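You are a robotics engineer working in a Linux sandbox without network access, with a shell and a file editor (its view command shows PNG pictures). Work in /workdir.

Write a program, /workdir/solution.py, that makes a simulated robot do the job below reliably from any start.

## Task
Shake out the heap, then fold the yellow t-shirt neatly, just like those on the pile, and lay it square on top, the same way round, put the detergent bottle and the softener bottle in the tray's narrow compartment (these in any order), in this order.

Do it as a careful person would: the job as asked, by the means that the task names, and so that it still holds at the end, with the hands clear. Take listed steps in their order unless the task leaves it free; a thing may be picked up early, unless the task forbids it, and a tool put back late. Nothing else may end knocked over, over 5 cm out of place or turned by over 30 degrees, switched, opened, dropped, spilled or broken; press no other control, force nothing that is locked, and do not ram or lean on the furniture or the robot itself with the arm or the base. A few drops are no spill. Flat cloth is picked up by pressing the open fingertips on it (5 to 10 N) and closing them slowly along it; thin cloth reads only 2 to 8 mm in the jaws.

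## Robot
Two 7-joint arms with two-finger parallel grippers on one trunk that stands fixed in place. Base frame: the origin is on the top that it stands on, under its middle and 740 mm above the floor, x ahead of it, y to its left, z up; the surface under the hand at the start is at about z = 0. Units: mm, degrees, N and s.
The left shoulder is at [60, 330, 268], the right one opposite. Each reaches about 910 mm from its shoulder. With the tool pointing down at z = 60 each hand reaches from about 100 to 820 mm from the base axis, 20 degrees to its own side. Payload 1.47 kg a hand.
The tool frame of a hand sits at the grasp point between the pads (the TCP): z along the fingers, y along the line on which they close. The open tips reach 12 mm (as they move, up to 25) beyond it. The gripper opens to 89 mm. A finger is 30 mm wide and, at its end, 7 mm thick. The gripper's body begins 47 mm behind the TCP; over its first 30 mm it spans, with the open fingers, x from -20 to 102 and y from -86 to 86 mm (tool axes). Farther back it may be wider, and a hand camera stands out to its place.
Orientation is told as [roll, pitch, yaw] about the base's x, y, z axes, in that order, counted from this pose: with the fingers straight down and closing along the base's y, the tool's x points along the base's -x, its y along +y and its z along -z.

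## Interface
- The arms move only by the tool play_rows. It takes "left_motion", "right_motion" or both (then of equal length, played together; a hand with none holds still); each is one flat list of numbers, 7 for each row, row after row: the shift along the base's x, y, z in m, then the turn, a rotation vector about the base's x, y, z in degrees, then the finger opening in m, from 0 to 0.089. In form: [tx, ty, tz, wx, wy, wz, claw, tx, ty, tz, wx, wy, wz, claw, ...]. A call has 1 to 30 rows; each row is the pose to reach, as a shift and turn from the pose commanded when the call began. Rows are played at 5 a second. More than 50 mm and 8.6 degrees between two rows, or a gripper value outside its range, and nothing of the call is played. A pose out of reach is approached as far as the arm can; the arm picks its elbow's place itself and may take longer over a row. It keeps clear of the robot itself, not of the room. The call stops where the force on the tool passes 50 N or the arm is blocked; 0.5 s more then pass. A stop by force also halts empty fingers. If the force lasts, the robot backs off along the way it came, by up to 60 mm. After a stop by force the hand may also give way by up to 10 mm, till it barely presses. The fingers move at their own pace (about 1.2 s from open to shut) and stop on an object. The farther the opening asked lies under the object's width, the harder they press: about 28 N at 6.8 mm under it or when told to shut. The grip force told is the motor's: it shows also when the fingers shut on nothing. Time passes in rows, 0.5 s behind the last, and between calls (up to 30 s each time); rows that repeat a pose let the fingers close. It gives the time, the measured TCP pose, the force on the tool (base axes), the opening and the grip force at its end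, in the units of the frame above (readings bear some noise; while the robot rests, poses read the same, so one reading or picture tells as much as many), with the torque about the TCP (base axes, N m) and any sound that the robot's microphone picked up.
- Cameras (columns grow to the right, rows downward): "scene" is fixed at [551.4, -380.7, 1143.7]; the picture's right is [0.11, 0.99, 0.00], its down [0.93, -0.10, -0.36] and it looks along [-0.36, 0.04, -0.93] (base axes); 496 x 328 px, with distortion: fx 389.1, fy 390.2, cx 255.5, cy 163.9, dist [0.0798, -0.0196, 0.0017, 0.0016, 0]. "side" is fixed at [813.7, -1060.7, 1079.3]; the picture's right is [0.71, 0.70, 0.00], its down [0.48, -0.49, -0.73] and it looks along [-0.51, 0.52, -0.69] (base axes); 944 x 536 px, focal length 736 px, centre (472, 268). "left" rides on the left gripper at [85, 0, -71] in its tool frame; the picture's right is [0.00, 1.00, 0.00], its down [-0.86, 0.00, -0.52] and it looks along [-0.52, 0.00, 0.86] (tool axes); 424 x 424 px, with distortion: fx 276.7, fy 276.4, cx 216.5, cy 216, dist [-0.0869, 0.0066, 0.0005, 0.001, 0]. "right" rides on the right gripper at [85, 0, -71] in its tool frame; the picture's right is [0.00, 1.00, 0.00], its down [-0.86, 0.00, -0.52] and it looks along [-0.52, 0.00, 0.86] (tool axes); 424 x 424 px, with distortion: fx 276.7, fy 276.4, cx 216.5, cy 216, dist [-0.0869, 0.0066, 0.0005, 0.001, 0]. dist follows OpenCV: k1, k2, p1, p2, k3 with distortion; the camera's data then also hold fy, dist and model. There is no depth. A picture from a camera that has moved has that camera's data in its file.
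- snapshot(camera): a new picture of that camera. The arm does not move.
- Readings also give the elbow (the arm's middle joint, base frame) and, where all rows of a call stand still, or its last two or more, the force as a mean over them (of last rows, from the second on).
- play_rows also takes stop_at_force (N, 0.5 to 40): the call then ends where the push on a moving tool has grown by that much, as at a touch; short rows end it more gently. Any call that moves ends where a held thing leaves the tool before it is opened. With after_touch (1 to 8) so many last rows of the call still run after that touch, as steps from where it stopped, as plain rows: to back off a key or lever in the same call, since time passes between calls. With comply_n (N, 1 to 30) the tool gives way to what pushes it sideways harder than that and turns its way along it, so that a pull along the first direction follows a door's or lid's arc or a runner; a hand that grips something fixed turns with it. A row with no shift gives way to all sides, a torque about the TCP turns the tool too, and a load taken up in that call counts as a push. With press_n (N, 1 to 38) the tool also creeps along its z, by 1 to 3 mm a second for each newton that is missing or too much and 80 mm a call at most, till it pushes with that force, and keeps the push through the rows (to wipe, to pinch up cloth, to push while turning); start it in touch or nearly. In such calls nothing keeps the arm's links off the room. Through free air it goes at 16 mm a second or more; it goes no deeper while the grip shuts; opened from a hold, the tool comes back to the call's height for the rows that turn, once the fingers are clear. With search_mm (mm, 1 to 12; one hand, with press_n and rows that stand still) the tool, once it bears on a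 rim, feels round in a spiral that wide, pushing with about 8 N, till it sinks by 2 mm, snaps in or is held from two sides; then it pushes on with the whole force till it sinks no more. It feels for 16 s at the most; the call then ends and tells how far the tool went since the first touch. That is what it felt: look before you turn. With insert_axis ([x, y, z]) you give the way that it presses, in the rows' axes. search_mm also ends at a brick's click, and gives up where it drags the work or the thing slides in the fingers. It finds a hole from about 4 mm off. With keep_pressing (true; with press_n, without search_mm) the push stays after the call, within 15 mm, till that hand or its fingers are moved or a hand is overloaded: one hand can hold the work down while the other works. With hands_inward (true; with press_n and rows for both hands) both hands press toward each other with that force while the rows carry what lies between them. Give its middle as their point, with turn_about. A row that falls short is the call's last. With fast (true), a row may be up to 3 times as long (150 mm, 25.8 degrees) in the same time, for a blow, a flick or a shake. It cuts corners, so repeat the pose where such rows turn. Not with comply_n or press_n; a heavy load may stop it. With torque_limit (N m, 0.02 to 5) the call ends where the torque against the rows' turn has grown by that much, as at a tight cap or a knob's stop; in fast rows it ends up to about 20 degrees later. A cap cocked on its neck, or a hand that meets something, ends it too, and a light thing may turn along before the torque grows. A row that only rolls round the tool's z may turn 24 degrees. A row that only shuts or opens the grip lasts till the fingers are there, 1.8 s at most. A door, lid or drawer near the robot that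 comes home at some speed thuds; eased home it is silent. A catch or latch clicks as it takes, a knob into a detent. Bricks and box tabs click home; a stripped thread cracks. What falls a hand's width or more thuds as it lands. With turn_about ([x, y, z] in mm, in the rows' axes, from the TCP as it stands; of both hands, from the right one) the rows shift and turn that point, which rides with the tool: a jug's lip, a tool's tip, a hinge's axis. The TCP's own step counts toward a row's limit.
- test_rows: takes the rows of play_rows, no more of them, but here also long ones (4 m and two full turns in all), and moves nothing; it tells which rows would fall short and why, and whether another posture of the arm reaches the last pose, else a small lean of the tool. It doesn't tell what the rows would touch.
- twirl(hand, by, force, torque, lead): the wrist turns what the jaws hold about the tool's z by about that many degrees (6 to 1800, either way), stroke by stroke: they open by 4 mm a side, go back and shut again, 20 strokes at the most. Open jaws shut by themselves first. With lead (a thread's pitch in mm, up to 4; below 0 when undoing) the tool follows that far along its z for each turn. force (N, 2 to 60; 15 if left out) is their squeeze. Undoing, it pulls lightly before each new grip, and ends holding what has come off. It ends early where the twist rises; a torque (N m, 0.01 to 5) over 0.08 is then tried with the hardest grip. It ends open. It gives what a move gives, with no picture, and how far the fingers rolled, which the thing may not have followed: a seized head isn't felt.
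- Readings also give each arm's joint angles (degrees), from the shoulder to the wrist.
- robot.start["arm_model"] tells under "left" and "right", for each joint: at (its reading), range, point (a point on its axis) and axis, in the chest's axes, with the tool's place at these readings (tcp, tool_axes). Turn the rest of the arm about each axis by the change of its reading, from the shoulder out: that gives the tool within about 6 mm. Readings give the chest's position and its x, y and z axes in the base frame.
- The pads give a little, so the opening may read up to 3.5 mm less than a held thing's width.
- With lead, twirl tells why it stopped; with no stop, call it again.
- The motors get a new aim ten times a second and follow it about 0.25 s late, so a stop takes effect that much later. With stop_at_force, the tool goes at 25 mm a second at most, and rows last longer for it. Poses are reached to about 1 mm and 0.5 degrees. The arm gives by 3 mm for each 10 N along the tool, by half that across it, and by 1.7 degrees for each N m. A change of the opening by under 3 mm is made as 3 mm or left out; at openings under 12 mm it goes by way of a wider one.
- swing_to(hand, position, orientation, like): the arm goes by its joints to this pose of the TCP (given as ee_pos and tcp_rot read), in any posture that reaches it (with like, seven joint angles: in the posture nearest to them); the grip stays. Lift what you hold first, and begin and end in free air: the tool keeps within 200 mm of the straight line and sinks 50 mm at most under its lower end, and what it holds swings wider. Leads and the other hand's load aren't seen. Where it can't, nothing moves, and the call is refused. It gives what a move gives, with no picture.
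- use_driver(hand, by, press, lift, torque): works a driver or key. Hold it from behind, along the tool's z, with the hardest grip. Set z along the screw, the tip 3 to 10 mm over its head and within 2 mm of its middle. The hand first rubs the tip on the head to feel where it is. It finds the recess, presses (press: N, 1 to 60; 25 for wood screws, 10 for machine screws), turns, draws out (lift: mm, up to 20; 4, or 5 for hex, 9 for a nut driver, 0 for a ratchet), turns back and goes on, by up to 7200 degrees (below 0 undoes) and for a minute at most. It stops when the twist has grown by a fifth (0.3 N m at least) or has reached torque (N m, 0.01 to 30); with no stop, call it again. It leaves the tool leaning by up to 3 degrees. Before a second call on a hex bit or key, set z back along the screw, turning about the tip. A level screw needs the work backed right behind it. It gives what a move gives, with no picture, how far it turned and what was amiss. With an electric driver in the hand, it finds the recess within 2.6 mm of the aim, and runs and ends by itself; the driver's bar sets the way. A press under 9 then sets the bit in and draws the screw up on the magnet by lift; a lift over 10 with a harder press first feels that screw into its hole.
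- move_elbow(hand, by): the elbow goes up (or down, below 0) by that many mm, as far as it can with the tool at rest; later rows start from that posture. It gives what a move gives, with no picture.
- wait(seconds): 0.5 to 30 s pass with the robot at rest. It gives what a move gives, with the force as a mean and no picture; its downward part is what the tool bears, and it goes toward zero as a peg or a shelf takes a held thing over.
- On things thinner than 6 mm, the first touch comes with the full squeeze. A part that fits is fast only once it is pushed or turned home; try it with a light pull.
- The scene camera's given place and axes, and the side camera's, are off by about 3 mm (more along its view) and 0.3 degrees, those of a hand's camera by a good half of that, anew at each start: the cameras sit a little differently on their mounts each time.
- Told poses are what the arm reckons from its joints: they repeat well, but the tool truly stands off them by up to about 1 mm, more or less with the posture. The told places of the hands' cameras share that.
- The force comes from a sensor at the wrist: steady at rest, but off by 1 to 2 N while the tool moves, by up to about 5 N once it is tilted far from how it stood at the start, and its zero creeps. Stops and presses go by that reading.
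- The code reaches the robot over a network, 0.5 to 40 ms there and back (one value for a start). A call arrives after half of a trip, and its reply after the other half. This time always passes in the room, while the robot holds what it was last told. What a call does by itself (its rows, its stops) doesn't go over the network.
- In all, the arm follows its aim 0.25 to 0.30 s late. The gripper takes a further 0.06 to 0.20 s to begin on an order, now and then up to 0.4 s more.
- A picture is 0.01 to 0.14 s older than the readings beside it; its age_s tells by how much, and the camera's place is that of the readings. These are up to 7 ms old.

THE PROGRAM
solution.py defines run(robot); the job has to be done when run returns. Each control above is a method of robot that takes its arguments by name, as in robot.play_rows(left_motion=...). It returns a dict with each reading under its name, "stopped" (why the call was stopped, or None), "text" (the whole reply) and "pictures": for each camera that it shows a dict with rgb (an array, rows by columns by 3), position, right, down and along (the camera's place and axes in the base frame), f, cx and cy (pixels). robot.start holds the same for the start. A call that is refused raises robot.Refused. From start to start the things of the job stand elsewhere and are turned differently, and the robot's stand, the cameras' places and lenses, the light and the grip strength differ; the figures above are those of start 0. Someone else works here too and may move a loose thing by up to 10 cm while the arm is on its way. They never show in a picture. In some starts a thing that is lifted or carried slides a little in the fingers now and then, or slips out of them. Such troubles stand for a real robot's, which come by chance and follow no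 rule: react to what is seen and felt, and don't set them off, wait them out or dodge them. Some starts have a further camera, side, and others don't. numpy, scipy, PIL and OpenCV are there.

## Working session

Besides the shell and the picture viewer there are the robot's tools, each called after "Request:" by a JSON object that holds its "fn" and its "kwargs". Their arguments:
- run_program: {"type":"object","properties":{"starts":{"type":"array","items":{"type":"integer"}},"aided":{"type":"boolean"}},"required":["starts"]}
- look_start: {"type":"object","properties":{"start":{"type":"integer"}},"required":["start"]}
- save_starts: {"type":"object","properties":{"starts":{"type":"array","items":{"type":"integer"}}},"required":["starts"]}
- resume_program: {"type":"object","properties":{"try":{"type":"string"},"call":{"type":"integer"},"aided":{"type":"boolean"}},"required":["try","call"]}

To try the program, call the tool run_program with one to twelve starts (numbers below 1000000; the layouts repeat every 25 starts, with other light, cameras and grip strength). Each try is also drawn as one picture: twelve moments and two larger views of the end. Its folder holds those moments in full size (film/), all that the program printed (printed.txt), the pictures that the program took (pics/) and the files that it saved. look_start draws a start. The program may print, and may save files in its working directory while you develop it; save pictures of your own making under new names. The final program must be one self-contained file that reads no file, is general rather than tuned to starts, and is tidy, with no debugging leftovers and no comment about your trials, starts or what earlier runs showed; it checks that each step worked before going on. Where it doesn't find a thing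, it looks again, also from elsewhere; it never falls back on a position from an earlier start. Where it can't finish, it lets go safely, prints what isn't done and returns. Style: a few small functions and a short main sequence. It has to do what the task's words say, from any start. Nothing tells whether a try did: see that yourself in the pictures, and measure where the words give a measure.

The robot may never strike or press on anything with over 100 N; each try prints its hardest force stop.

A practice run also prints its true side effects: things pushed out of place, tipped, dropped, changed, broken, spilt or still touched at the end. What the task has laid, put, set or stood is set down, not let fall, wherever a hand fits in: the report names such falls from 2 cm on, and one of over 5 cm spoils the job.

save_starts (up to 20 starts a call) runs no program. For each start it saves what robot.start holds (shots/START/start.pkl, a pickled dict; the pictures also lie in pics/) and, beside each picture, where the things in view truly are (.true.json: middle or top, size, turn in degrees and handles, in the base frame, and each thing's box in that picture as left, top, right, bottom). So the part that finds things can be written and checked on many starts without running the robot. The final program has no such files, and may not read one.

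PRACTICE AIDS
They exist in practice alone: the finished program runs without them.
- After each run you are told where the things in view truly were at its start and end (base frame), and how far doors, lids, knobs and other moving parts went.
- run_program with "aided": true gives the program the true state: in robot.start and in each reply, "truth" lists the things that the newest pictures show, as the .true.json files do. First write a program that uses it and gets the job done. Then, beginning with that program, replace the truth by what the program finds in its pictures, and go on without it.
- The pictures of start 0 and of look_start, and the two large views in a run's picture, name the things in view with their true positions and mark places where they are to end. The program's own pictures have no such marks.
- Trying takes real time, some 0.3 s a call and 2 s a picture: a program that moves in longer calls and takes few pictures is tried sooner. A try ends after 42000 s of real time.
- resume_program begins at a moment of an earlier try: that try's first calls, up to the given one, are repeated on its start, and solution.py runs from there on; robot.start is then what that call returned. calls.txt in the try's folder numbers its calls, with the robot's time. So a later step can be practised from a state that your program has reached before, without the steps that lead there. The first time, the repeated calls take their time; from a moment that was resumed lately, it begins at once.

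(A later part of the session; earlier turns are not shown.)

View /workdir/dev/ov0.png

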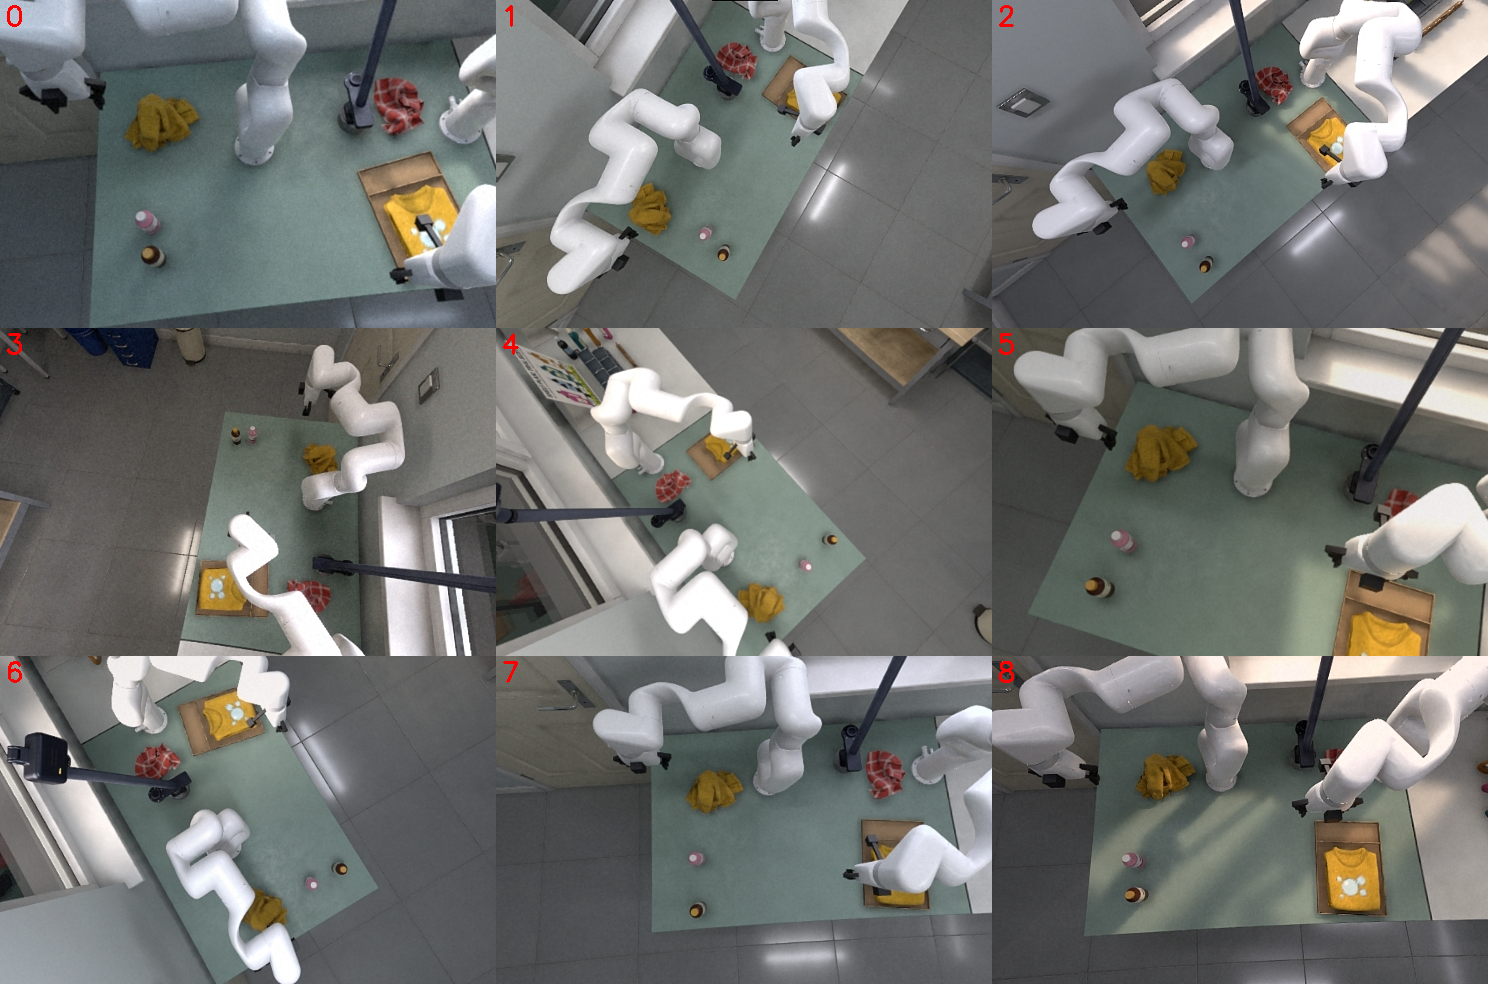

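View /workdir/dev/ov1.png

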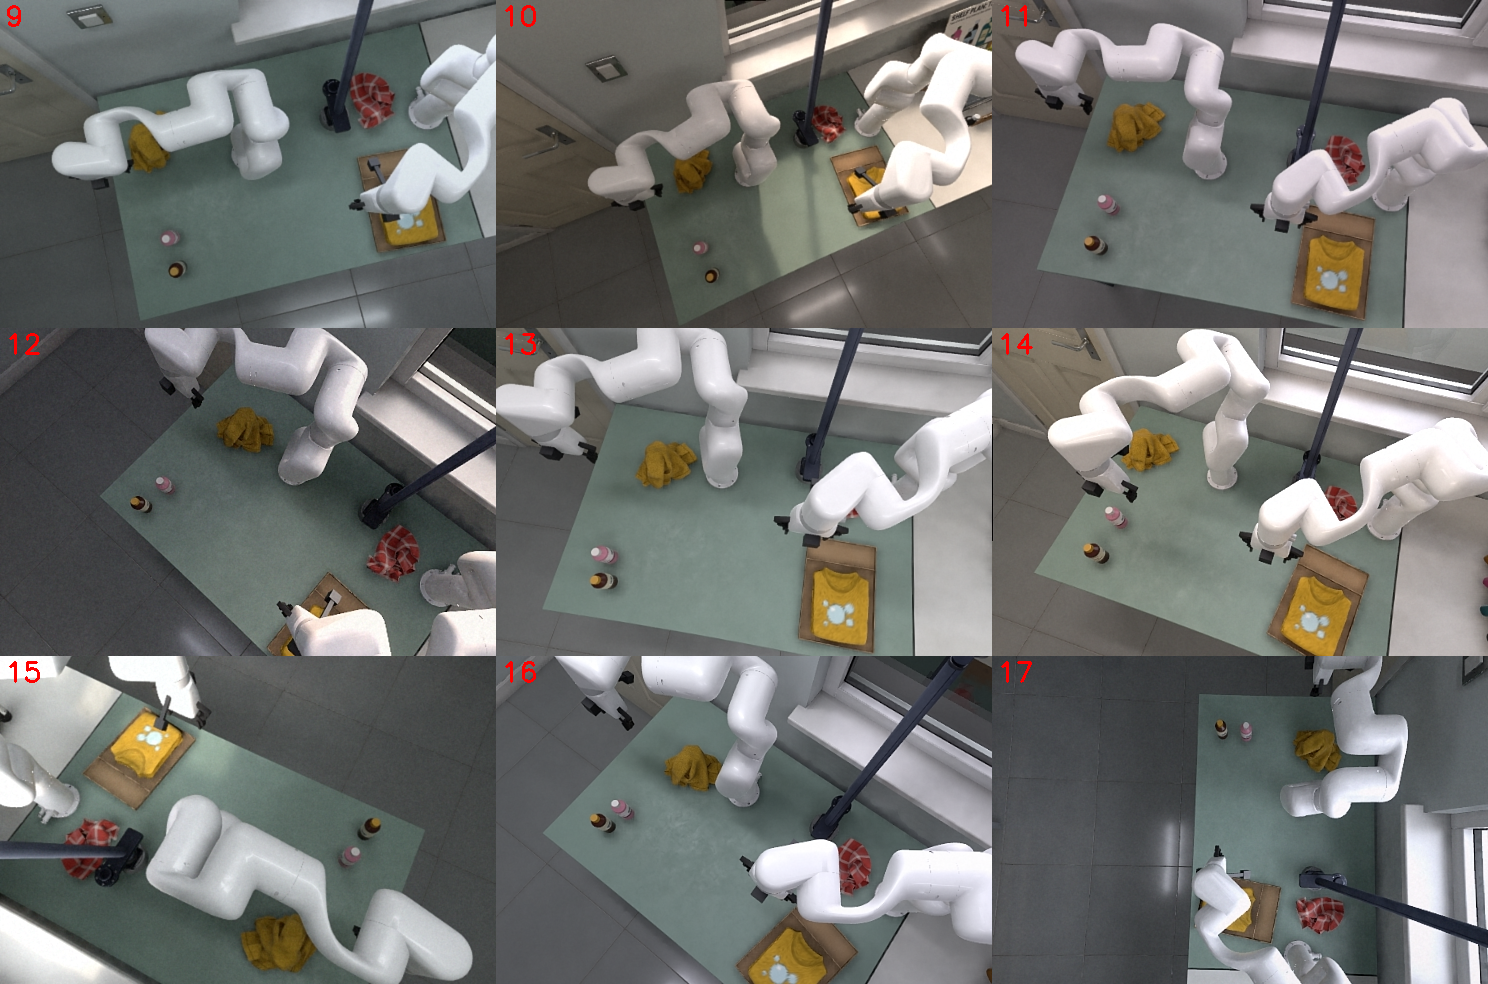

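View /workdir/dev/ov2.png

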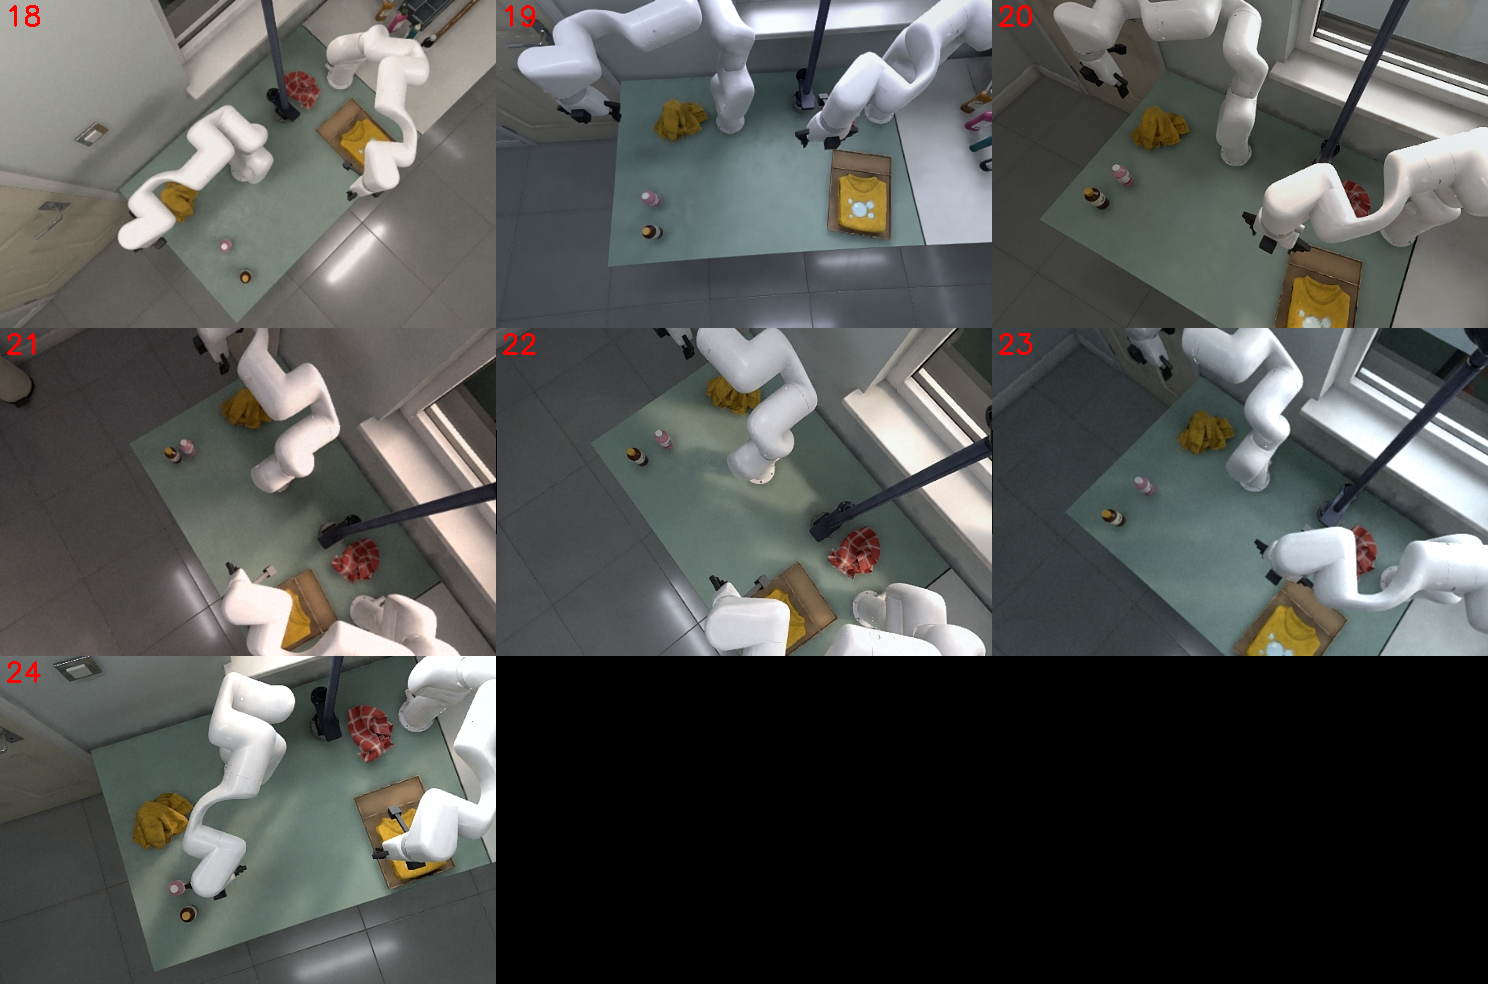

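```bash
cd /workdir; cat > dev/heap.py <<'E'
import pickle, json, numpy as np, cv2, glob
np.set_printoptions(precision=0,suppress=True,linewidth=200)
for s in range(25):
    for f in sorted(glob.glob(f'shots/{s}/pics/*.true.json')):
        t=[t for t in json.load(open(f))['things'] if t['name']=='yellow t-shirt']
        if t: break
    t=t[0]
    c=np.array(t['centre']); n=np.array(t['neck'])-c
    a=np.arctan2(n[1],n[0])
    R=np.array([[np.cos(a),np.sin(a)],[-np.sin(a),np.cos(a)]])
    oc=(np.array(t['own_corners'])-c)[:,:2]@R.T
    print(s,round(np.degrees(a)),np.hypot(*n[:2]).round(),oc.ravel(), t['top_z'])
E
python3 dev/heap.py
```

```text
0 144 87.0 [-75. -26.  -7.   1.  75. -82. -73.  59.] 111.0
1 173 88.0 [-75. -26.  -7.   1.  75. -82. -73.  59.] 111.0
2 153 88.0 [-75. -26.  -7.   1.  75. -82. -74.  59.] 111.0
3 159 87.0 [-75. -25.  -7.   2.  73. -82. -73.  60.] 111.0
4 167 86.0 [-76. -24.  -8.   2.  73. -82. -73.  60.] 111.0
5 171 87.0 [-75. -26.  -7.   1.  74. -82. -74.  59.] 111.0
6 163 87.0 [-75. -25.  -7.   2.  74. -82. -72.  60.] 111.0
7 142 87.0 [-75. -24.  -7.   2.  73. -82. -73.  61.] 111.0
8 150 87.0 [-76. -24.  -7.   2.  73. -83. -73.  61.] 111.0
9 172 87.0 [-75. -26.  -7.   1.  73. -83. -73.  59.] 111.0
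10 170 87.0 [-75. -25.  -7.   1.  74. -82. -73.  59.] 111.0
11 176 87.0 [-75. -25.  -7.   2.  74. -82. -73.  59.] 111.0
12 154 87.0 [-75. -27.  -7.   1.  74. -82. -74.  58.] 111.0
13 162 87.0 [-75. -25.  -7.   2.  74. -82. -73.  60.] 111.0
14 166 88.0 [-75. -27.  -8.   1.  75. -82. -74.  58.] 111.0
15 156 87.0 [-75. -26.  -7.   1.  74. -82. -73.  60.] 111.0
16 148 87.0 [-76. -26.  -8.   1.  74. -83. -74.  60.] 111.0
17 175 87.0 [-75. -25.  -7.   1.  74. -82. -73.  59.] 111.0
18 161 87.0 [-76. -26.  -8.   1.  74. -82. -73.  60.] 111.0
19 144 88.0 [-75. -26.  -7.   1.  75. -82. -73.  59.] 111.0
20 168 87.0 [-77. -24.  -8.   2.  73. -83. -73.  61.] 111.0
21 173 87.0 [-75. -26.  -8.   1.  74. -82. -74.  59.] 111.0
22 158 87.0 [-75. -25.  -7.   1.  74. -82. -73.  60.] 111.0
23 177 87.0 [-75. -25.  -7.   2.  74. -83. -73.  60.] 111.0
24 147 87.0 [-76. -25.  -8.   1.  73. -82. -74.  59.] 111.0
```

Request:
{"fn": "look_start", "kwargs": {"start": 8}}

```text
time: 0.0
left_ee_pos: [317.4, -39.9, 371.7]
left_tcp_rot: [0.1, 0.0, -0.2]
left_ft_force: [0.0, 0.0, 0.0]
left_moment: [0.0, 0.0, 0.0]
left_grip_width: 88.8
left_finger_force: 0.0
left_joint angles: [41.0, -4.9, 13.4, 98.6, 1.1, 86.3, -125.9]
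left_elbow: [72.0, 304.1, 564.1]
right_ee_pos: [186.3, -710.1, 334.2]
right_tcp_rot: [0.0, 0.0, 0.0]
right_ft_force: [0.0, 0.0, 0.0]
right_moment: [0.0, 0.0, 0.0]
right_grip_width: 88.8
right_finger_force: 0.0
right_joint angles: [-68.9, -15.2, -2.4, 115.2, -0.6, 80.0, 109.0]
right_elbow: [48.2, -306.0, 564.8]
chest position: [-0.2, -0.1, 268.0]
chest axes: [[1.0, -0.0002, 0.0], [0.0002, 1.0, 0.0], [0.0, 0.0, 1.0]]
pictures: runs/003_start8/pics/000_scene.png, runs/003_start8/pics/000_right.png, runs/003_start8/pics/000_left.png, runs/003_start8/pics/000_side.png
```

View /workdir/runs/003_start8/pics/000_side.png

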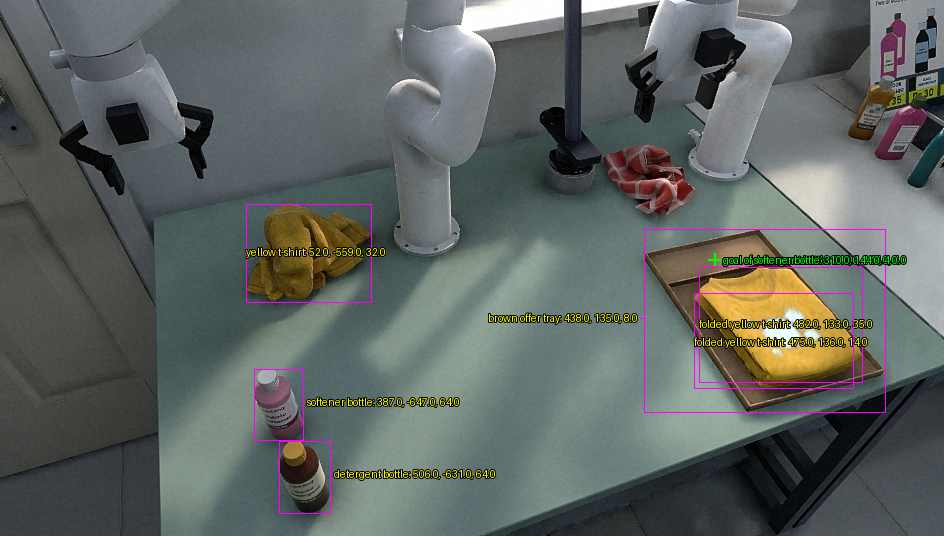

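View /workdir/runs/003_start8/pics/000_left.png

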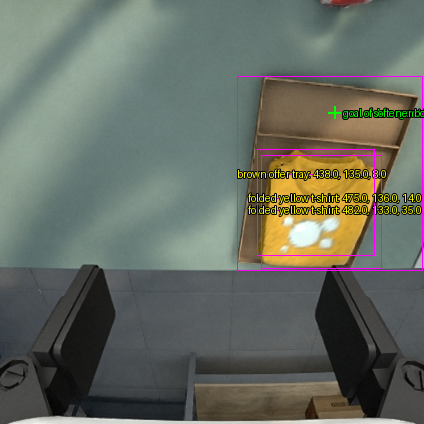

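```bash
cd /workdir; cat > dev/lib0.py <<'E'
import numpy as np, cv2, pickle, time
from scipy.spatial.transform import Rotation as Rot
np.set_printoptions(precision=1, suppress=True, linewidth=200)
R0 = np.diag([-1.0, 1.0, -1.0])
def rpy(r=0, p=0, y=0):
    return Rot.from_euler('xyz', [r, p, y], degrees=True).as_matrix() @ R0
def cam_R(az, down):
    """tool rotation whose camera looks at azimuth az and `down` degrees under the horizon"""
    return rpy(0, down - 59, az)
CAM = np.array([85., 0, -71])
class Bot:
    def __init__(s, robot):
        s.r = robot; s.last = dict(robot.start); s.n = 0
        s.w = {h: s.last[h + '_grip_width'] for h in ('left', 'right')}
        for h in s.w:
            if s.w[h] < 12: s.w[h] = 0
            if s.w[h] > 88: s.w[h] = 89
    def pos(s, h): return np.array(s.last[h + '_ee_pos'], float)
    def rot(s, h): return rpy(*s.last[h + '_tcp_rot'])
    def took(s, rep):
        s.last.update(rep)
        if rep.get('stopped'): print('STOP', rep['stopped'])
        return rep
    def show(s, tag=''):
        for h in ('left', 'right'):
            print(tag, h, 't', s.last['time'], s.last[h + '_ee_pos'], s.last[h + '_tcp_rot'], 'F', s.last[h + '_ft_force'], 'w', s.last[h + '_grip_width'], s.last[h + '_finger_force'], 'q', s.last[h + '_joint angles'])
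    def play(s, rows, **kw):
        """rows: {hand: [(p,R,w),...]} absolute"""
        n = max(len(v) for v in rows.values())
        for i in range(0, n, 30):
            args = {}
            for h, v in rows.items():
                v = v + [v[-1]] * (n - len(v))
                p0, Ra = s.pos(h), s.rot(h)
                flat = []
                for p, R, w in v[i:i + 30]:
                    flat += list((p - p0) / 1000) + list(Rot.from_matrix(R @ Ra.T).as_rotvec(degrees=True)) + [min(w, 89) / 1000]
                    s.w[h] = w
                args[h + '_motion'] = [float(x) for x in flat]
            rep = s.took(s.r.play_rows(**args, **kw))
            if rep.get('stopped'): break
        return rep
    def path(s, ways, step=45, turn=8, hold=0):
        """ways: {hand: [(p,R,w)...]} same count; None keeps"""
        cur = {h: (s.pos(h), s.rot(h), s.w[h]) for h in ways}
        rows = {h: [] for h in ways}
        for k in range(max(len(v) for v in ways.values())):
            tgt = {}; n = 1
            for h, v in ways.items():
                p, R, w = v[min(k, len(v) - 1)]
                p = cur[h][0] if p is None else np.array(p, float)
                R = cur[h][1] if R is None else R
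                w = cur[h][2] if w is None else w
                tgt[h] = (p, R, w)
                rv = Rot.from_matrix(R @ cur[h][1].T).as_rotvec()
                n = max(n, int(np.ceil(np.linalg.norm(p - cur[h][0]) / step)), int(np.ceil(np.degrees(np.linalg.norm(rv)) / turn)))
            for h in ways:
                p, R, w = tgt[h]; rv = Rot.from_matrix(R @ cur[h][1].T).as_rotvec()
                for i in range(1, n + 1):
                    f = i / n
                    rows[h].append((cur[h][0] + f * (p - cur[h][0]), Rot.from_rotvec(rv * f).as_matrix() @ cur[h][1], w))
                cur[h] = tgt[h]
        for h in ways: rows[h] += [rows[h][-1]] * hold
        return rows
    def go(s, step=45, turn=8, hold=0, left=None, right=None, **kw):
        ways = {h: v for h, v in (('left', left), ('right', right)) if v}
        return s.play(s.path(ways, step, turn, hold), **kw)
    def snap(s, cam, name=None):
        rep = s.r.snapshot(camera=cam)
        pic = rep['pictures'][cam]
        if 'truth' in rep:
            for t in rep['truth']:
                if t['name'] == 'yellow t-shirt': print('TRUTH', name, {k: v for k, v in t.items() if k not in ('name', 'box')})
        if name:
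            pickle.dump((pic, rep.get('truth')), open(name + '.pkl', 'wb'))
        return pic
    def view(s, eye, az, down):
        R = cam_R(az, down)
        return (np.array(eye, float) - R @ CAM, R, None)
def truth(robot, name):
    return [t for t in robot.start['truth'] if t['name'] == name][0]
E
cat > dev/e1.py <<'E'
def run(robot):
    b = Bot(robot)
    t0=time.time()
    sh = truth(robot, 'yellow t-shirt'); print(sh)
    pile = truth(robot, 'folded yellow t-shirt')
    c = np.array(sh['centre']); pc=np.array(pile['centre'])
    rep=b.go(right=[b.view([c[0]+30, c[1], 330], -60, 85)], left=[b.view([pc[0]-30,pc[1],380],0,85)])
    print(rep['text'], list(rep['pictures']) , time.time()-t0)
    b.snap('right', 'heap'); b.snap('left', 'pile'); print(time.time()-t0)
    b.go(right=[([c[0], c[1], 160], rpy(0,0,-60), 70)], left=[b.view([250,100,450],-60,40)])
    b.snap('right', 'heap2')
    b.go(right=[([c[0], c[1], 55], None, 70)], stop_at_force=8); b.show(); print(time.time()-t0)
    b.go(right=[(None, None, 0)]); b.show()
    b.go(right=[([c[0], c[1], 560], None, 0)]); b.show(); print(time.time()-t0)
    b.snap('side','s1')
    b.go(right=[([250, -580, 560], None, 0),([350, -300, 560], rpy(0,0,0), 0)]); b.show()
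    b.snap('side','s2'); b.snap('left','l2'); b.snap('scene','c2'); print(time.time()-t0)
E
cat dev/lib0.py dev/e1.py > solution.py
```

```text
(no output)
```

Request:
{"fn": "run_program", "kwargs": {"starts": [8], "aided": true}}

```text
start 8: the program ran to its end; ended at 19 s after 13 calls; force stops 0; side effects: offer tee is still touched; picture: runs/004_start8/film.png
truly, at the start (base frame, mm): yellow t-shirt middle [52.0, -559.0, 32.0], its own corners (two of the hem, then the upper outer ends) [[130.0, -575.0, 1.0], [57.0, -564.0, 1.0], [29.0, -451.0, 1.0], [85.0, -648.0, 1.0]], the middle of its top edge [-24.0, -516.0, 5.0], 21% lying open; detergent bottle middle [506.0, -631.0, 64.0], turned 84.0 degrees; tray's narrow compartment top [310.0, 144.0, 4.0], turned 86.0 degrees; softener bottle middle [387.0, -647.0, 64.0], turned 79.0 degrees; folded yellow t-shirt middle [482.0, 133.0, 35.0], turned 86.0 degrees; brown offer tray middle [438.0, 135.0, 8.0], turned 86.0 degrees; folded yellow t-shirt middle [475.0, 136.0, 14.0], turned 85.0 degrees
truly, at the end (base frame, mm): yellow t-shirt middle [351.0, -294.0, 488.0], its own corners (two of the hem, then the upper outer ends) [[371.0, -262.0, 404.0], [355.0, -300.0, 499.0], [253.0, -276.0, 432.0], [442.0, -274.0, 341.0]], the middle of its top edge [283.0, -316.0, 434.0], 13% lying open; detergent bottle middle [506.0, -631.0, 64.0], turned 84.0 degrees; tray's narrow compartment top [310.0, 144.0, 4.0], turned 86.0 degrees; softener bottle middle [387.0, -647.0, 64.0], turned 79.0 degrees; folded yellow t-shirt middle [482.0, 133.0, 35.0], turned 86.0 degrees; brown offer tray middle [438.0, 135.0, 8.0], turned 86.0 degrees
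1, 'neck': [-24.0, -516.0, 5.0]}
 left t 10.1 [301.9, 10.4, 409.9] [0.1, -18.8, -59.8] F [-0.3, -0.1, -0.1] w 88.8 0.0 q [84.7, -32.1, -23.3, 119.7, -13.8, 71.5, -174.9]
 right t 10.1 [52.3, -558.9, 54.9] [0.1, 0.0, -60.0] F [0.1, -0.1, 1.2] w 70.0 0.1 q [-84.1, -29.1, -11.3, 176.4, -10.0, 32.8, 154.5]
74.66382265090942
 left t 12.9 [301.9, 10.4, 409.9] [0.1, -18.8, -59.8] F [-0.1, 0.1, -0.2] w 88.8 0.0 q [84.7, -32.1, -23.3, 119.7, -13.8, 71.5, -174.9]
 right t 12.9 [52.1, -559.4, 55.2] [0.3, -0.2, -59.9] F [-0.1, 0.3, 1.7] w 14.8 25.1 q [-84.1, -29.1, -11.6, 176.3, -9.9, 32.7, 154.0]
 left t 15.9 [301.9, 10.4, 409.9] [0.1, -18.8, -59.8] F [-0.1, -0.1, -0.2] w 88.8 0.0 q [84.7, -32.1, -23.3, 119.7, -13.8, 71.5, -174.9]
 right t 15.9 [52.4, -558.0, 559.8] [0.2, 0.0, -59.9] F [0.0, 0.0, -0.6] w 14.4 25.1 q [-81.6, -27.8, -5.1, 83.8, -2.6, 123.9, 152.3]
271.9288034439087
TRUTH s1 {'centre': [58.0, -557.0, 491.0], 'corners': [[152.0, -591.0, 415.0], [20.0, -447.0, 461.0], [-19.0, -491.0, 496.0], [59.0, -634.0, 378.0]], 'top_z': 575.0, 'own_corners': [[100.0, -562.0, 409.0], [57.0, -561.0, 501.0], [27.0, -458.0, 444.0], [105.0, -628.0, 343.0]], 'lies_open': 0.13, 'neck': [11.0, -508.0, 435.0]}
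 left t 19.0 [301.9, 10.4, 409.8] [0.1, -18.8, -59.8] F [-0.1, -0.1, 0.0] w 88.8 0.2 q [84.7, -32.1, -23.3, 119.7, -13.8, 71.5, -174.9]
 right t 19.0 [349.3, -299.9, 559.3] [-0.2, 0.0, -0.2] F [-0.2, -0.4, -0.8] w 13.7 22.8 q [-79.5, -33.6, 39.6, 74.1, 27.1, 129.6, 153.3]
TRUTH s2 {'centre': [351.0, -293.0, 488.0], 'corners': [[439.0, -294.0, 365.0], [453.0, -248.0, 363.0], [239.0, -272.0, 450.0], [260.0, -331.0, 487.0]], 'top_z': 575.0, 'own_corners': [[370.0, -260.0, 404.0], [355.0, -300.0, 499.0], [253.0, -273.0, 433.0], [442.0, -266.0, 343.0]], 'lies_open': 0.13, 'neck': [283.0, -314.0, 433.0]}
TRUTH l2 {'centre': [351.0, -294.0, 488.0], 'corners': [[440.0, -298.0, 366.0], [423.0, -229.0, 405.0], [239.0, -275.0, 449.0], [260.0, -332.0, 487.0]], 'top_z': 575.0, 'own_corners': [[371.0, -261.0, 404.0], [355.0, -300.0, 499.0], [253.0, -275.0, 433.0], [442.0, -272.0, 342.0]], 'lies_open': 0.13, 'neck': [283.0, -316.0, 433.0]}
TRUTH c2 {'centre': [351.0, -294.0, 488.0], 'corners': [[440.0, -301.0, 366.0], [422.0, -230.0, 404.0], [239.0, -276.0, 448.0], [260.0, -333.0, 488.0]], 'top_z': 575.0, 'own_corners': [[371.0, -262.0, 404.0], [355.0, -300.0, 499.0], [253.0, -276.0, 432.0], [442.0, -274.0, 341.0]], 'lies_open': 0.13, 'neck': [283.0, -316.0, 434.0]}
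374.14125084877014
```

```bash
cd /workdir; ls -R runs/004_start8 | head -70; cat runs/004_start8/calls.txt | cut -c1-200; head -c 2500 runs/004_start8/printed.txt
```

```text
runs/004_start8:
c2.pkl
calls.txt
film
film.png
heap.pkl
heap2.pkl
l2.pkl
pics
pile.pkl
printed.txt
s1.pkl
s2.pkl
solution.py

runs/004_start8/film:
00_0s.png
01_0s.png
02_5s.png
03_5s.png
04_13s.png
05_13s.png
06_19s.png
07_19s.png
08_19s.png
09_19s.png
10_19s.png
11_19s.png

runs/004_start8/pics:
000_left.json
000_left.png
000_right.json
000_right.png
000_scene.json
000_scene.png
000_side.json
000_side.png
002_right.json
002_right.png
003_left.json
003_left.png
006_right.json
006_right.png
011_side.json
011_side.png
014_side.json
014_side.png
015_left.json
015_left.png
016_scene.json
016_scene.png
1 2.4 s play_rows
2 2.4 s snapshot
3 2.4 s snapshot
4 5.3 s play_rows
5 5.3 s snapshot
6 10.1 s play_rows
7 12.9 s play_rows
8 15.9 s play_rows
9 15.9 s snapshot
10 19.0 s play_rows
11 19.0 s snapshot
12 19.1 s snapshot
13 19.1 s snapshot
{'name': 'yellow t-shirt', 'centre': [52.0, -559.0, 32.0], 'corners': [[137.0, -634.0, 4.0], [35.0, -433.0, 8.0], [-33.0, -491.0, 2.0], [95.0, -673.0, 3.0]], 'top_z': 111.0, 'own_corners': [[130.0, -575.0, 1.0], [57.0, -564.0, 1.0], [29.0, -451.0, 1.0], [85.0, -648.0, 1.0]], 'lies_open': 0.21, 'neck': [-24.0, -516.0, 5.0]}
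time: 2.4
left_ee_pos: [497.0, 133.1, 279.6]
left_tcp_rot: [-0.1, 25.9, -0.2]
left_ft_force: [0.2, -0.1, -0.4]
left_moment: [0.01, 0.05, 0.01]
left_grip_width: 88.8
left_finger_force: 0.1
left_joint angles: [21.1, 22.1, -2.0, 78.5, 9.3, 103.9, -160.8]
left_elbow: [209.0, 275.0, 519.9]
right_ee_pos: [104.2, -598.2, 228.9]
right_tcp_rot: [-0.1, 26.0, -60.0]
right_ft_force: [0.7, 0.0, -0.2]
right_moment: [0.0, 0.16, 0.06]
right_grip_width: 88.8
right_finger_force: 0.0
right_joint angles: [-77.5, -17.1, 2.5, 133.0, -6.0, 89.1, 166.2]
right_elbow: [53.9, -295.0, 564.1]
left joints allow a turn about the tool's z of: [20.0, -360.0]
right joints allow a turn about the tool's z of: [10.0, -360.0]
chest position: [-0.2, -0.1, 268.0]
chest axes: [[1.0, 0.0, 0.0], [0.0, 1.0, 0.0], [0.0, 0.0, 1.0]] [] 4.012199640274048
TRUTH heap {'centre': [52.0, -559.0, 32.0], 'corners': [[137.0, -634.0, 4.0], [35.0, -433.0, 8.0], [-33.0, -491.0, 2.0], [95.0, -673.0, 3.0]], 'top_z': 111.0, 'own_corners': [[130.0, -575.0, 1.0], [57.0, -564.0, 1.0], [29.0, -451.0, 1.0], [85.0, -648.0, 1.0]], 'lies_open': 0.21, 'neck': [-24.0, -516.0, 5.0]}
TRUTH pile {'centre': [52.0, -559.0, 32.0], 'corners': [[137.0, -634.0, 4.0], [35.0, -433.0, 8.0], [-33.0, -491.0, 2.0], [95.0, -673.0, 3.0]], 'top_z': 111.0, 'own_corners': [[130.0, -575.0, 1.0], [57.0, -564.0, 1.0], [29.0, -451.0, 1.0], [85.0, -648.0, 1.0]], 'lies_open': 0.21, 'neck': [-24.0, -516.0, 5.0]}
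5.9361536502838135
TRUTH heap2 {'centre': [52.0, -559.0, 32.0], 'corners': [[137.0, -634.0, 4.0], [35.0, -433.0, 8.0], [-33.0, -491.0, 2.0], [95.0, -673.0, 3.0]], 'top_z': 111.0, 'own_corners': [[130.0, -575.0, 1.0], [57.0, -564.0, 1.0], [29.0, -451.0, 1.0], [85.0, -648.0, 1.0]], 'lies_open': 0.21, 'neck': [-24.0, -516.0, 5.0]}
 left t 10.1 [301.9, 10.4, 409.9] [0.1, -18.8, -59.8] F [-0.3, -0.1, -0.1] w 88.8 0.0 q [84.7, -32.1, -23.3, 119.7, -13.8, 71.5, -174.9]
 right t 10.1 [52.3, -558.9, 54.9] [0.1, 0.0, -60.0] F [0.1, -0.1, 1.2] w 70.0 0.1 q [-84.1, -29.1, -11.3, 176.4, -10.0, 32.8, 154.5]
74.66382265090942
 left t 12.9 [301.9, 10.4, 409.9] [0.1, -18.8, -59.8] F [-0.1, 0.1, -0.2] w 88.8 0.0 q [84.7, -32.1, -23.3, 119.7, -1
```

View /workdir/runs/004_start8/film.png

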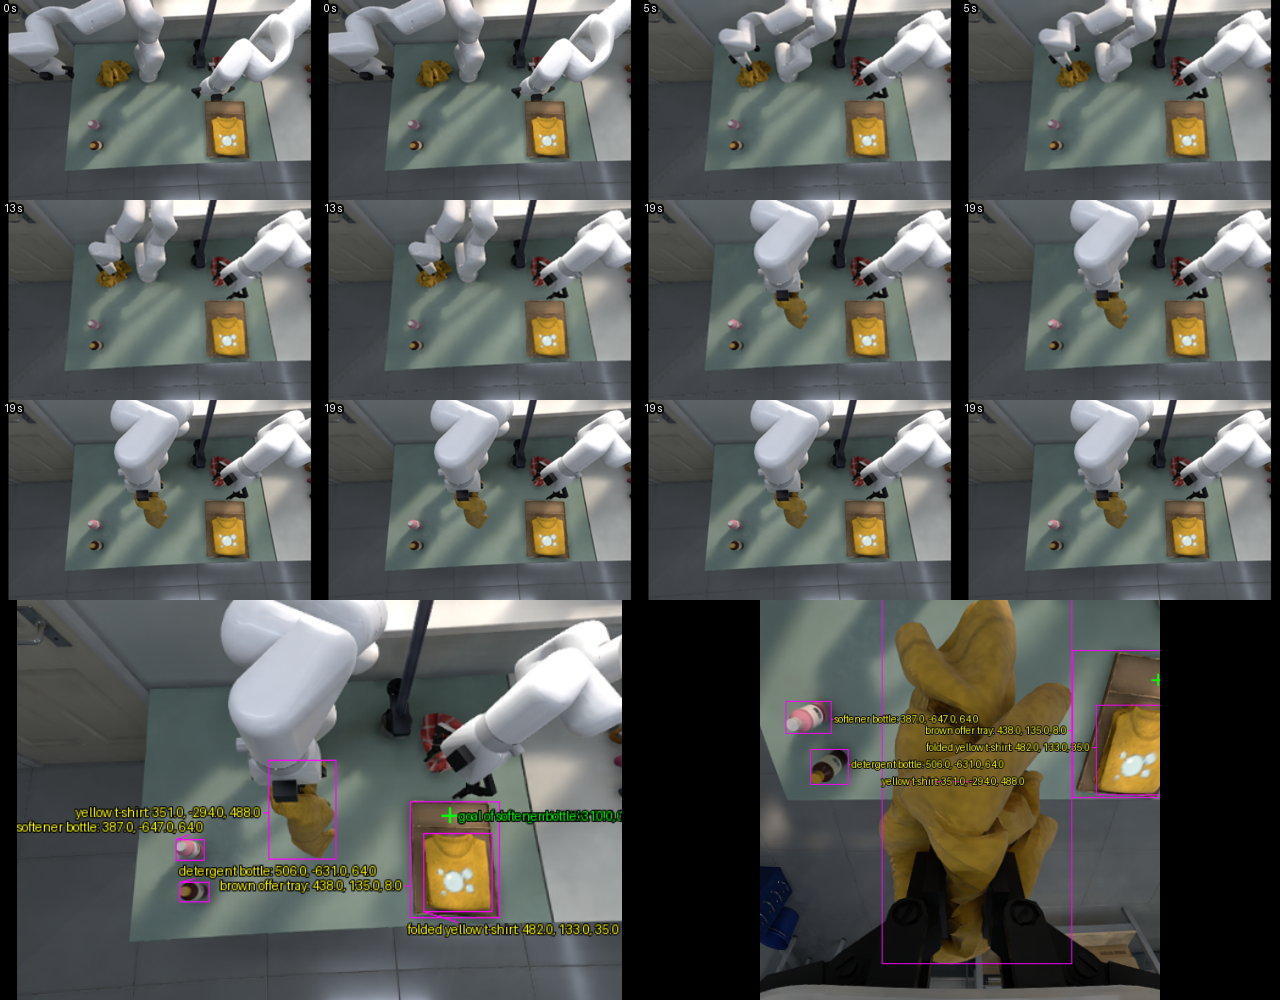

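```bash
cd /workdir; python3 -c "
import cv2,numpy as np
d='runs/004_start8/pics/'
a=[cv2.resize(cv2.imread(d+f),(700,700),interpolation=cv2.INTER_CUBIC) for f in ['002_right.png','003_left.png','015_left.png']]
s=cv2.imread(d+'014_side.png'); s=cv2.resize(s[0:400,300:700],(700,700))
cv2.imwrite('dev/v.png',np.vstack([np.hstack(a[:2]),np.hstack([a[2],s])]))"
```

```text
(no output)
```

View /workdir/dev/v.png

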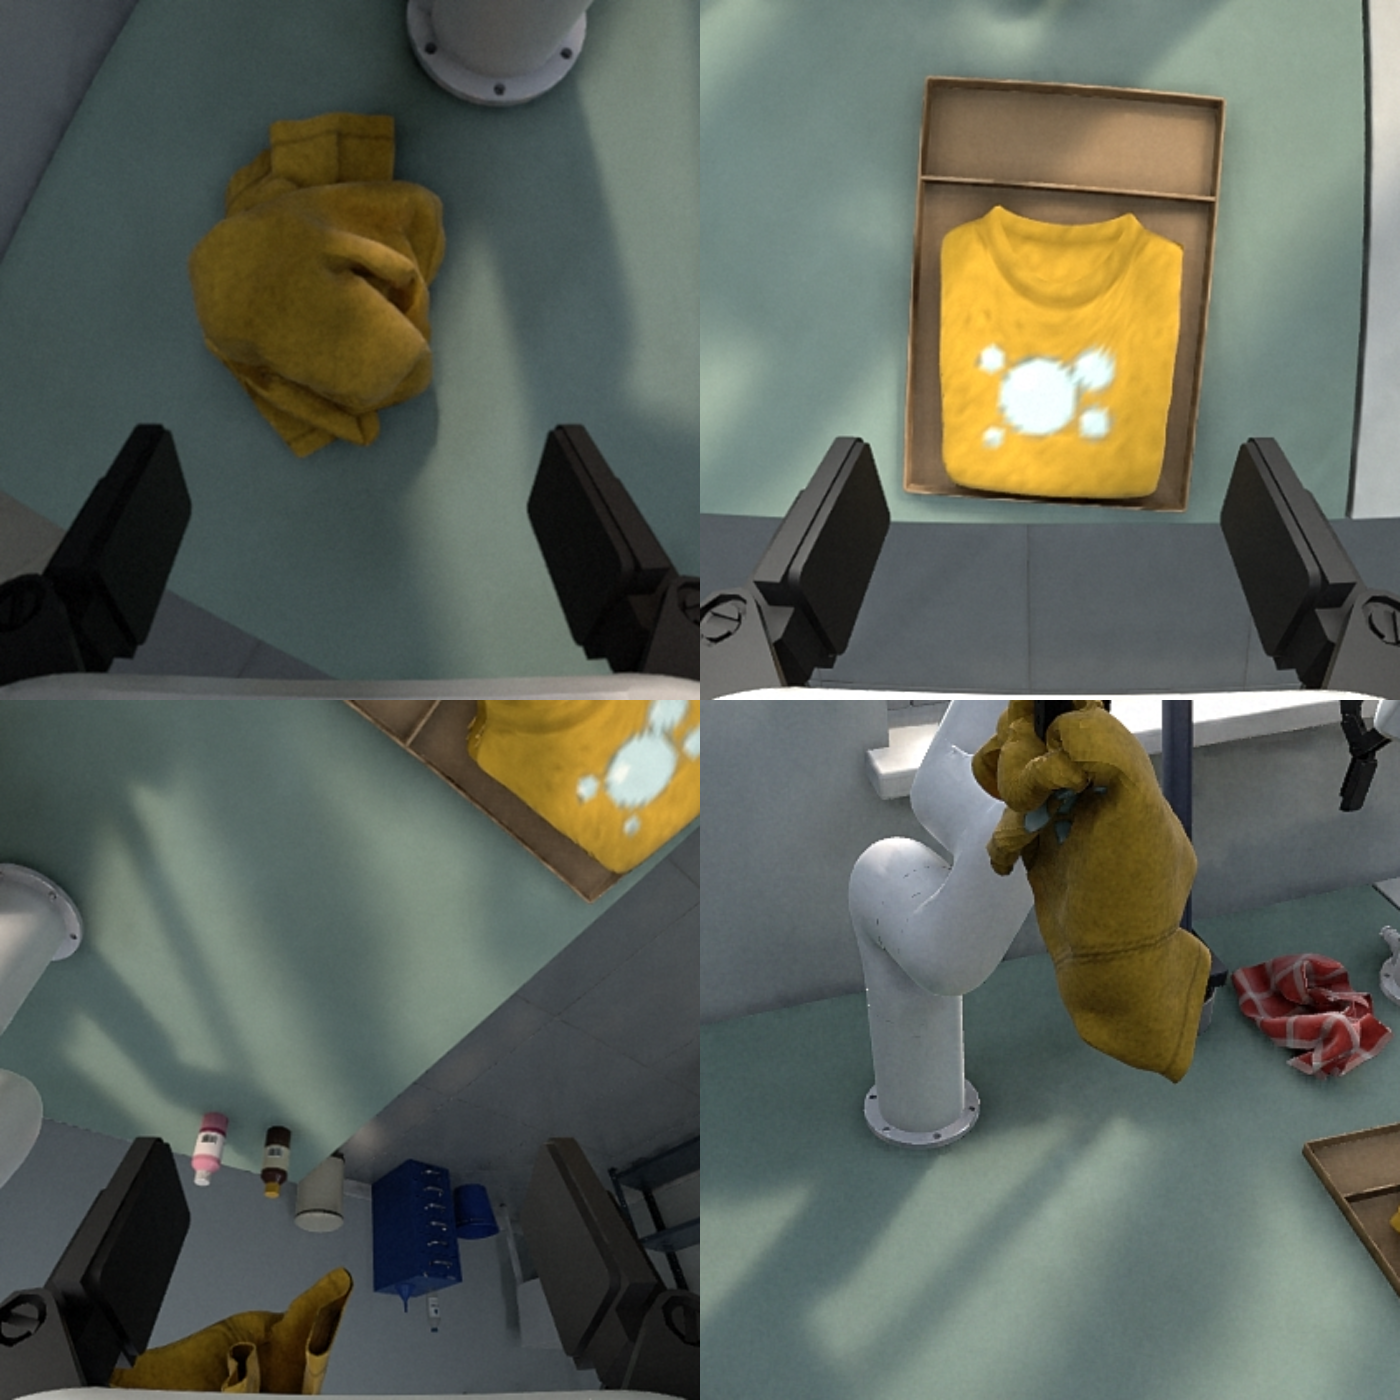

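```bash
cd /workdir; cat > dev/kin.py <<'E'
import pickle, numpy as np
from scipy.spatial.transform import Rotation as Rot
_d=pickle.load(open('/workdir/shots/0/start.pkl','rb'))
M=_d['arm_model']; CH=np.array([0,0,268.])
R0=np.diag([-1.,1,-1])
def rpy(r=0,p=0,y=0): return Rot.from_euler('xyz',[r,p,y],degrees=True).as_matrix()@R0
def rod(a,t):
    K=np.array([[0,-a[2],a[1]],[a[2],0,-a[0]],[-a[1],a[0],0]]); return np.eye(3)+np.sin(t)*K+(1-np.cos(t))*K@K
def fk(h,q):
    m=M[h]; R=np.eye(3); t=np.zeros(3); P=[];A=[]
    for i in range(7):
        a=np.array(m['axis'][i]); a/=np.linalg.norm(a); p=np.array(m['point'][i])
        P.append(R@p+t+CH); A.append(R@a)
        Ri=rod(a,np.radians(q[i]-m['at'][i])); t=t+R@(p-Ri@p); R=R@Ri
    return R@np.array(m['tcp'])+t+CH, R@np.array(m['tool_axes']).T, np.array(P), np.array(A)
def ik(h,p,R,q0,it=60):
    q=np.array(q0,float); lo,hi=np.array(M[h]['range']).T
    for _ in range(it):
        pp,RR,P,A=fk(h,q)
        e=np.r_[(p-pp)/300,Rot.from_matrix(R@RR.T).as_rotvec()]
        J=np.vstack([np.cross(A,pp-P).T/300,A.T])
        Ji=J.T@np.linalg.inv(J@J.T+1e-4*np.eye(6))
        n=np.zeros(7); n[2]=-0.05*np.radians(q[2])
        dq=Ji@e+(np.eye(7)-Ji@J)@n
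        dq*=min(1,0.2/np.abs(dq).max())
        q=np.clip(q+np.degrees(dq),lo,hi)
    pp,RR,P,A=fk(h,q)
    return q,np.linalg.norm(pp-p),np.degrees(Rot.from_matrix(R@RR.T).magnitude()),P
BASE={'left':np.array([60,330.]),'right':np.array([60,-330.])}
def solve(h,p,R):
    p=np.array(p,float); w=p-247*R[:,2]; az=np.degrees(np.arctan2(*(w[:2]-BASE[h])[::-1]))
    best=None
    for q7 in (0,120,-120):
        r=ik(h,p,R,[az*(-1 if h=='left' else 1),0,0,90,0,60,q7])
        if best is None or r[1]+r[2]<best[1]+best[2]-0.5: best=r
    return best
def show(h,p,R):
    q,e,a,P=solve(h,p,R); print(h,np.round(p),'q',q.round(),'err',round(e),round(a),'elbow',P[3].round(),'wrist',P[5].round())
if __name__=='__main__':
    np.set_printoptions(suppress=True,linewidth=200)
    show('right',[350,-300,680],rpy(0,60,180))
    show('right',[380,-200,700],rpy(0,70,200))
    show('right',[380,-200,720],rpy(0,90,200))
    show('right',[350,-250,650],rpy(0,30,200))
    show('right',[350,-250,620],rpy(0,0,200))
    show('left',[350,-100,100],rpy(0,90,120))
    show('left',[300,100,350],rpy(0,100,100))
    show('left',[300,-450,20],rpy(0,35,107))
    show('left',[500,-400,20],rpy(0,45,120))
    show('right',[170,-330,20],rpy(0,-35,180))
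    show('right',[200,-200,20],rpy(0,-10,225))
E
python3 dev/kin.py
cat >> dev/lib0.py <<'E'
def tip(w): return 12 + np.sqrt(55 ** 2 - (w / 2 - 9) ** 2) - 42
BASE = {'left': np.array([60, 330.]), 'right': np.array([60, -330.])}
def azim(v): return np.degrees(np.arctan2(v[1], v[0]))
def wrap(a): return (a + 180) % 360 - 180
def pinch(b, hands, w0=45, n=7, z0=5):
    b.play({h: [(b.pos(h), b.rot(h), w) for w in [w0] * 2 + list(np.linspace(w0, 0, 7)[1:]) + [0]] for h in hands}, press_n=n)
E
cat > dev/e2.py <<'E'
def run(robot):
    b = Bot(robot)
    t0=time.time()
    def T(tag): print('TIME', tag, b.last['time'], round(time.time()-t0), 'abs', round(time.time())%100000); b.show(tag)
    sh = truth(robot, 'yellow t-shirt')
    c = np.array(sh['centre']); oc=np.array(sh['own_corners'])
    var={-12:0,52:1,37:2,64:3}[int(c[0])]
    h='right'
    b.go(right=[b.view([c[0]+30, c[1], 300], 0, 85)], left=[([280,200,380],rpy(0,0,20),89)])
    b.snap('right', 'heap')
    robot.swing_to(hand='left',position=[300,120,400],orientation=[0,85,100])
    if var==0:
        p=oc[2]; d=c-p; d[2]=0; d/=np.linalg.norm(d); p=p+d*12; yaw=azim(d)+90
    if var==1:
        p=oc[3]; d=c-p; d[2]=0; d/=np.linalg.norm(d); p=p+d*0; yaw=azim(d)+90
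    if var==2:
        p=oc[0]; d=c-p; d[2]=0; d/=np.linalg.norm(d); p=p+d*5; yaw=azim(d)
    if var==3:
        p=c.copy(); yaw=90
    yaw=(yaw+0)%180
    if yaw<30: yaw+=180
    if yaw>170: yaw-=180
    R=rpy(0,0,yaw); print('p',p,yaw)
    b.go(right=[([p[0],p[1],200],R,45)])
    b.snap('right','above'); T('above')
    if var==3:
        b.go(right=[([p[0],p[1],115],R,45),(None,None,0)])
    else:
        b.go(right=[([p[0],p[1],tip(45)+6],R,45)]); T('down')
        pinch(b,['right'])
    T('pinched'); b.snap('right','pinched')
    b.go(right=[([c[0]+60,c[1],400],None,0),([250,-520,600],rpy(0,30,140),0),([380,-250,700],rpy(0,70,180),0)]); T('lifted')
    b.snap('left','l1'); b.snap('side','s1')
    P=b.pos(h); R=b.rot(h)
    b.play({h:[(P+np.array([0,0,dz]),R,0) for dz in (-130,-130,0,0,-130,-130,0,0)]},fast=True); T('shaken')
    b.snap('left','l2'); b.snap('side','s2'); b.snap('scene','c2')
E
cat dev/lib0.py dev/e2.py > solution.py
```

```text
right [ 350 -300  680] q [ 13. -53.   1. 110. -13.  65.  13.] err 0 0 elbow [-137. -376.  486.] wrist [  99. -317.  739.]
right [ 380 -200  700] q [ 23. -50.   0. 115.  -5.  45.   5.] err 0 0 elbow [-114. -405.  498.] wrist [ 140. -294.  713.]
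right [ 380 -200  720] q [ 22. -55.   0. 130.  -6.  16.   6.] err 0 0 elbow [-136. -407.  478.] wrist [ 151. -292.  644.]
right [ 350 -250  650] q [ 13. -30.  -1.  81.   3. 100.  -6.] err 0 0 elbow [ -39. -354.  548.] wrist [ 170. -307.  826.]
right [ 350 -250  620] q [ 15.  -0.  -0.  42.   0. 138.  -5.] err 0 0 elbow [ 110. -316.  561.] wrist [ 277. -270.  867.]
left [ 350 -100  100] q [  62.   25.   -9.  151.  175.   86. -175.] err 0 1 elbow [146. 182. 511.] wrist [222. 111. 176.]
left [300 100 350] q [  45.  -62.  -41.  175.   88.   51. -132.] err 0 0 elbow [-86. 523. 442.] wrist [201. 338. 358.]
left [ 300 -450   20] q [73. 69.  0. 58.  0. 18. -0.] err 0 0 elbow [146.  51. 324.] wrist [ 240. -255.  179.]
left [ 500 -400   20] q [59. 79.  1. 45.  1. 11. -3.] err 0 0 elbow [215.  76. 270.] wrist [ 383. -204.  141.]
right [ 170 -330   20] q [  0.  -9.   0. 170.   0.  54.   0.] err 0 0 elbow [  67. -330.  566.] wrist [ 249. -330.  266.]
right [ 200 -200   20] q [ 43. -19.  -0. 176.  -1.  33.  -1.] err 0 0 elbow [  28. -360.  562.] wrist [ 176. -221.  276.]
```

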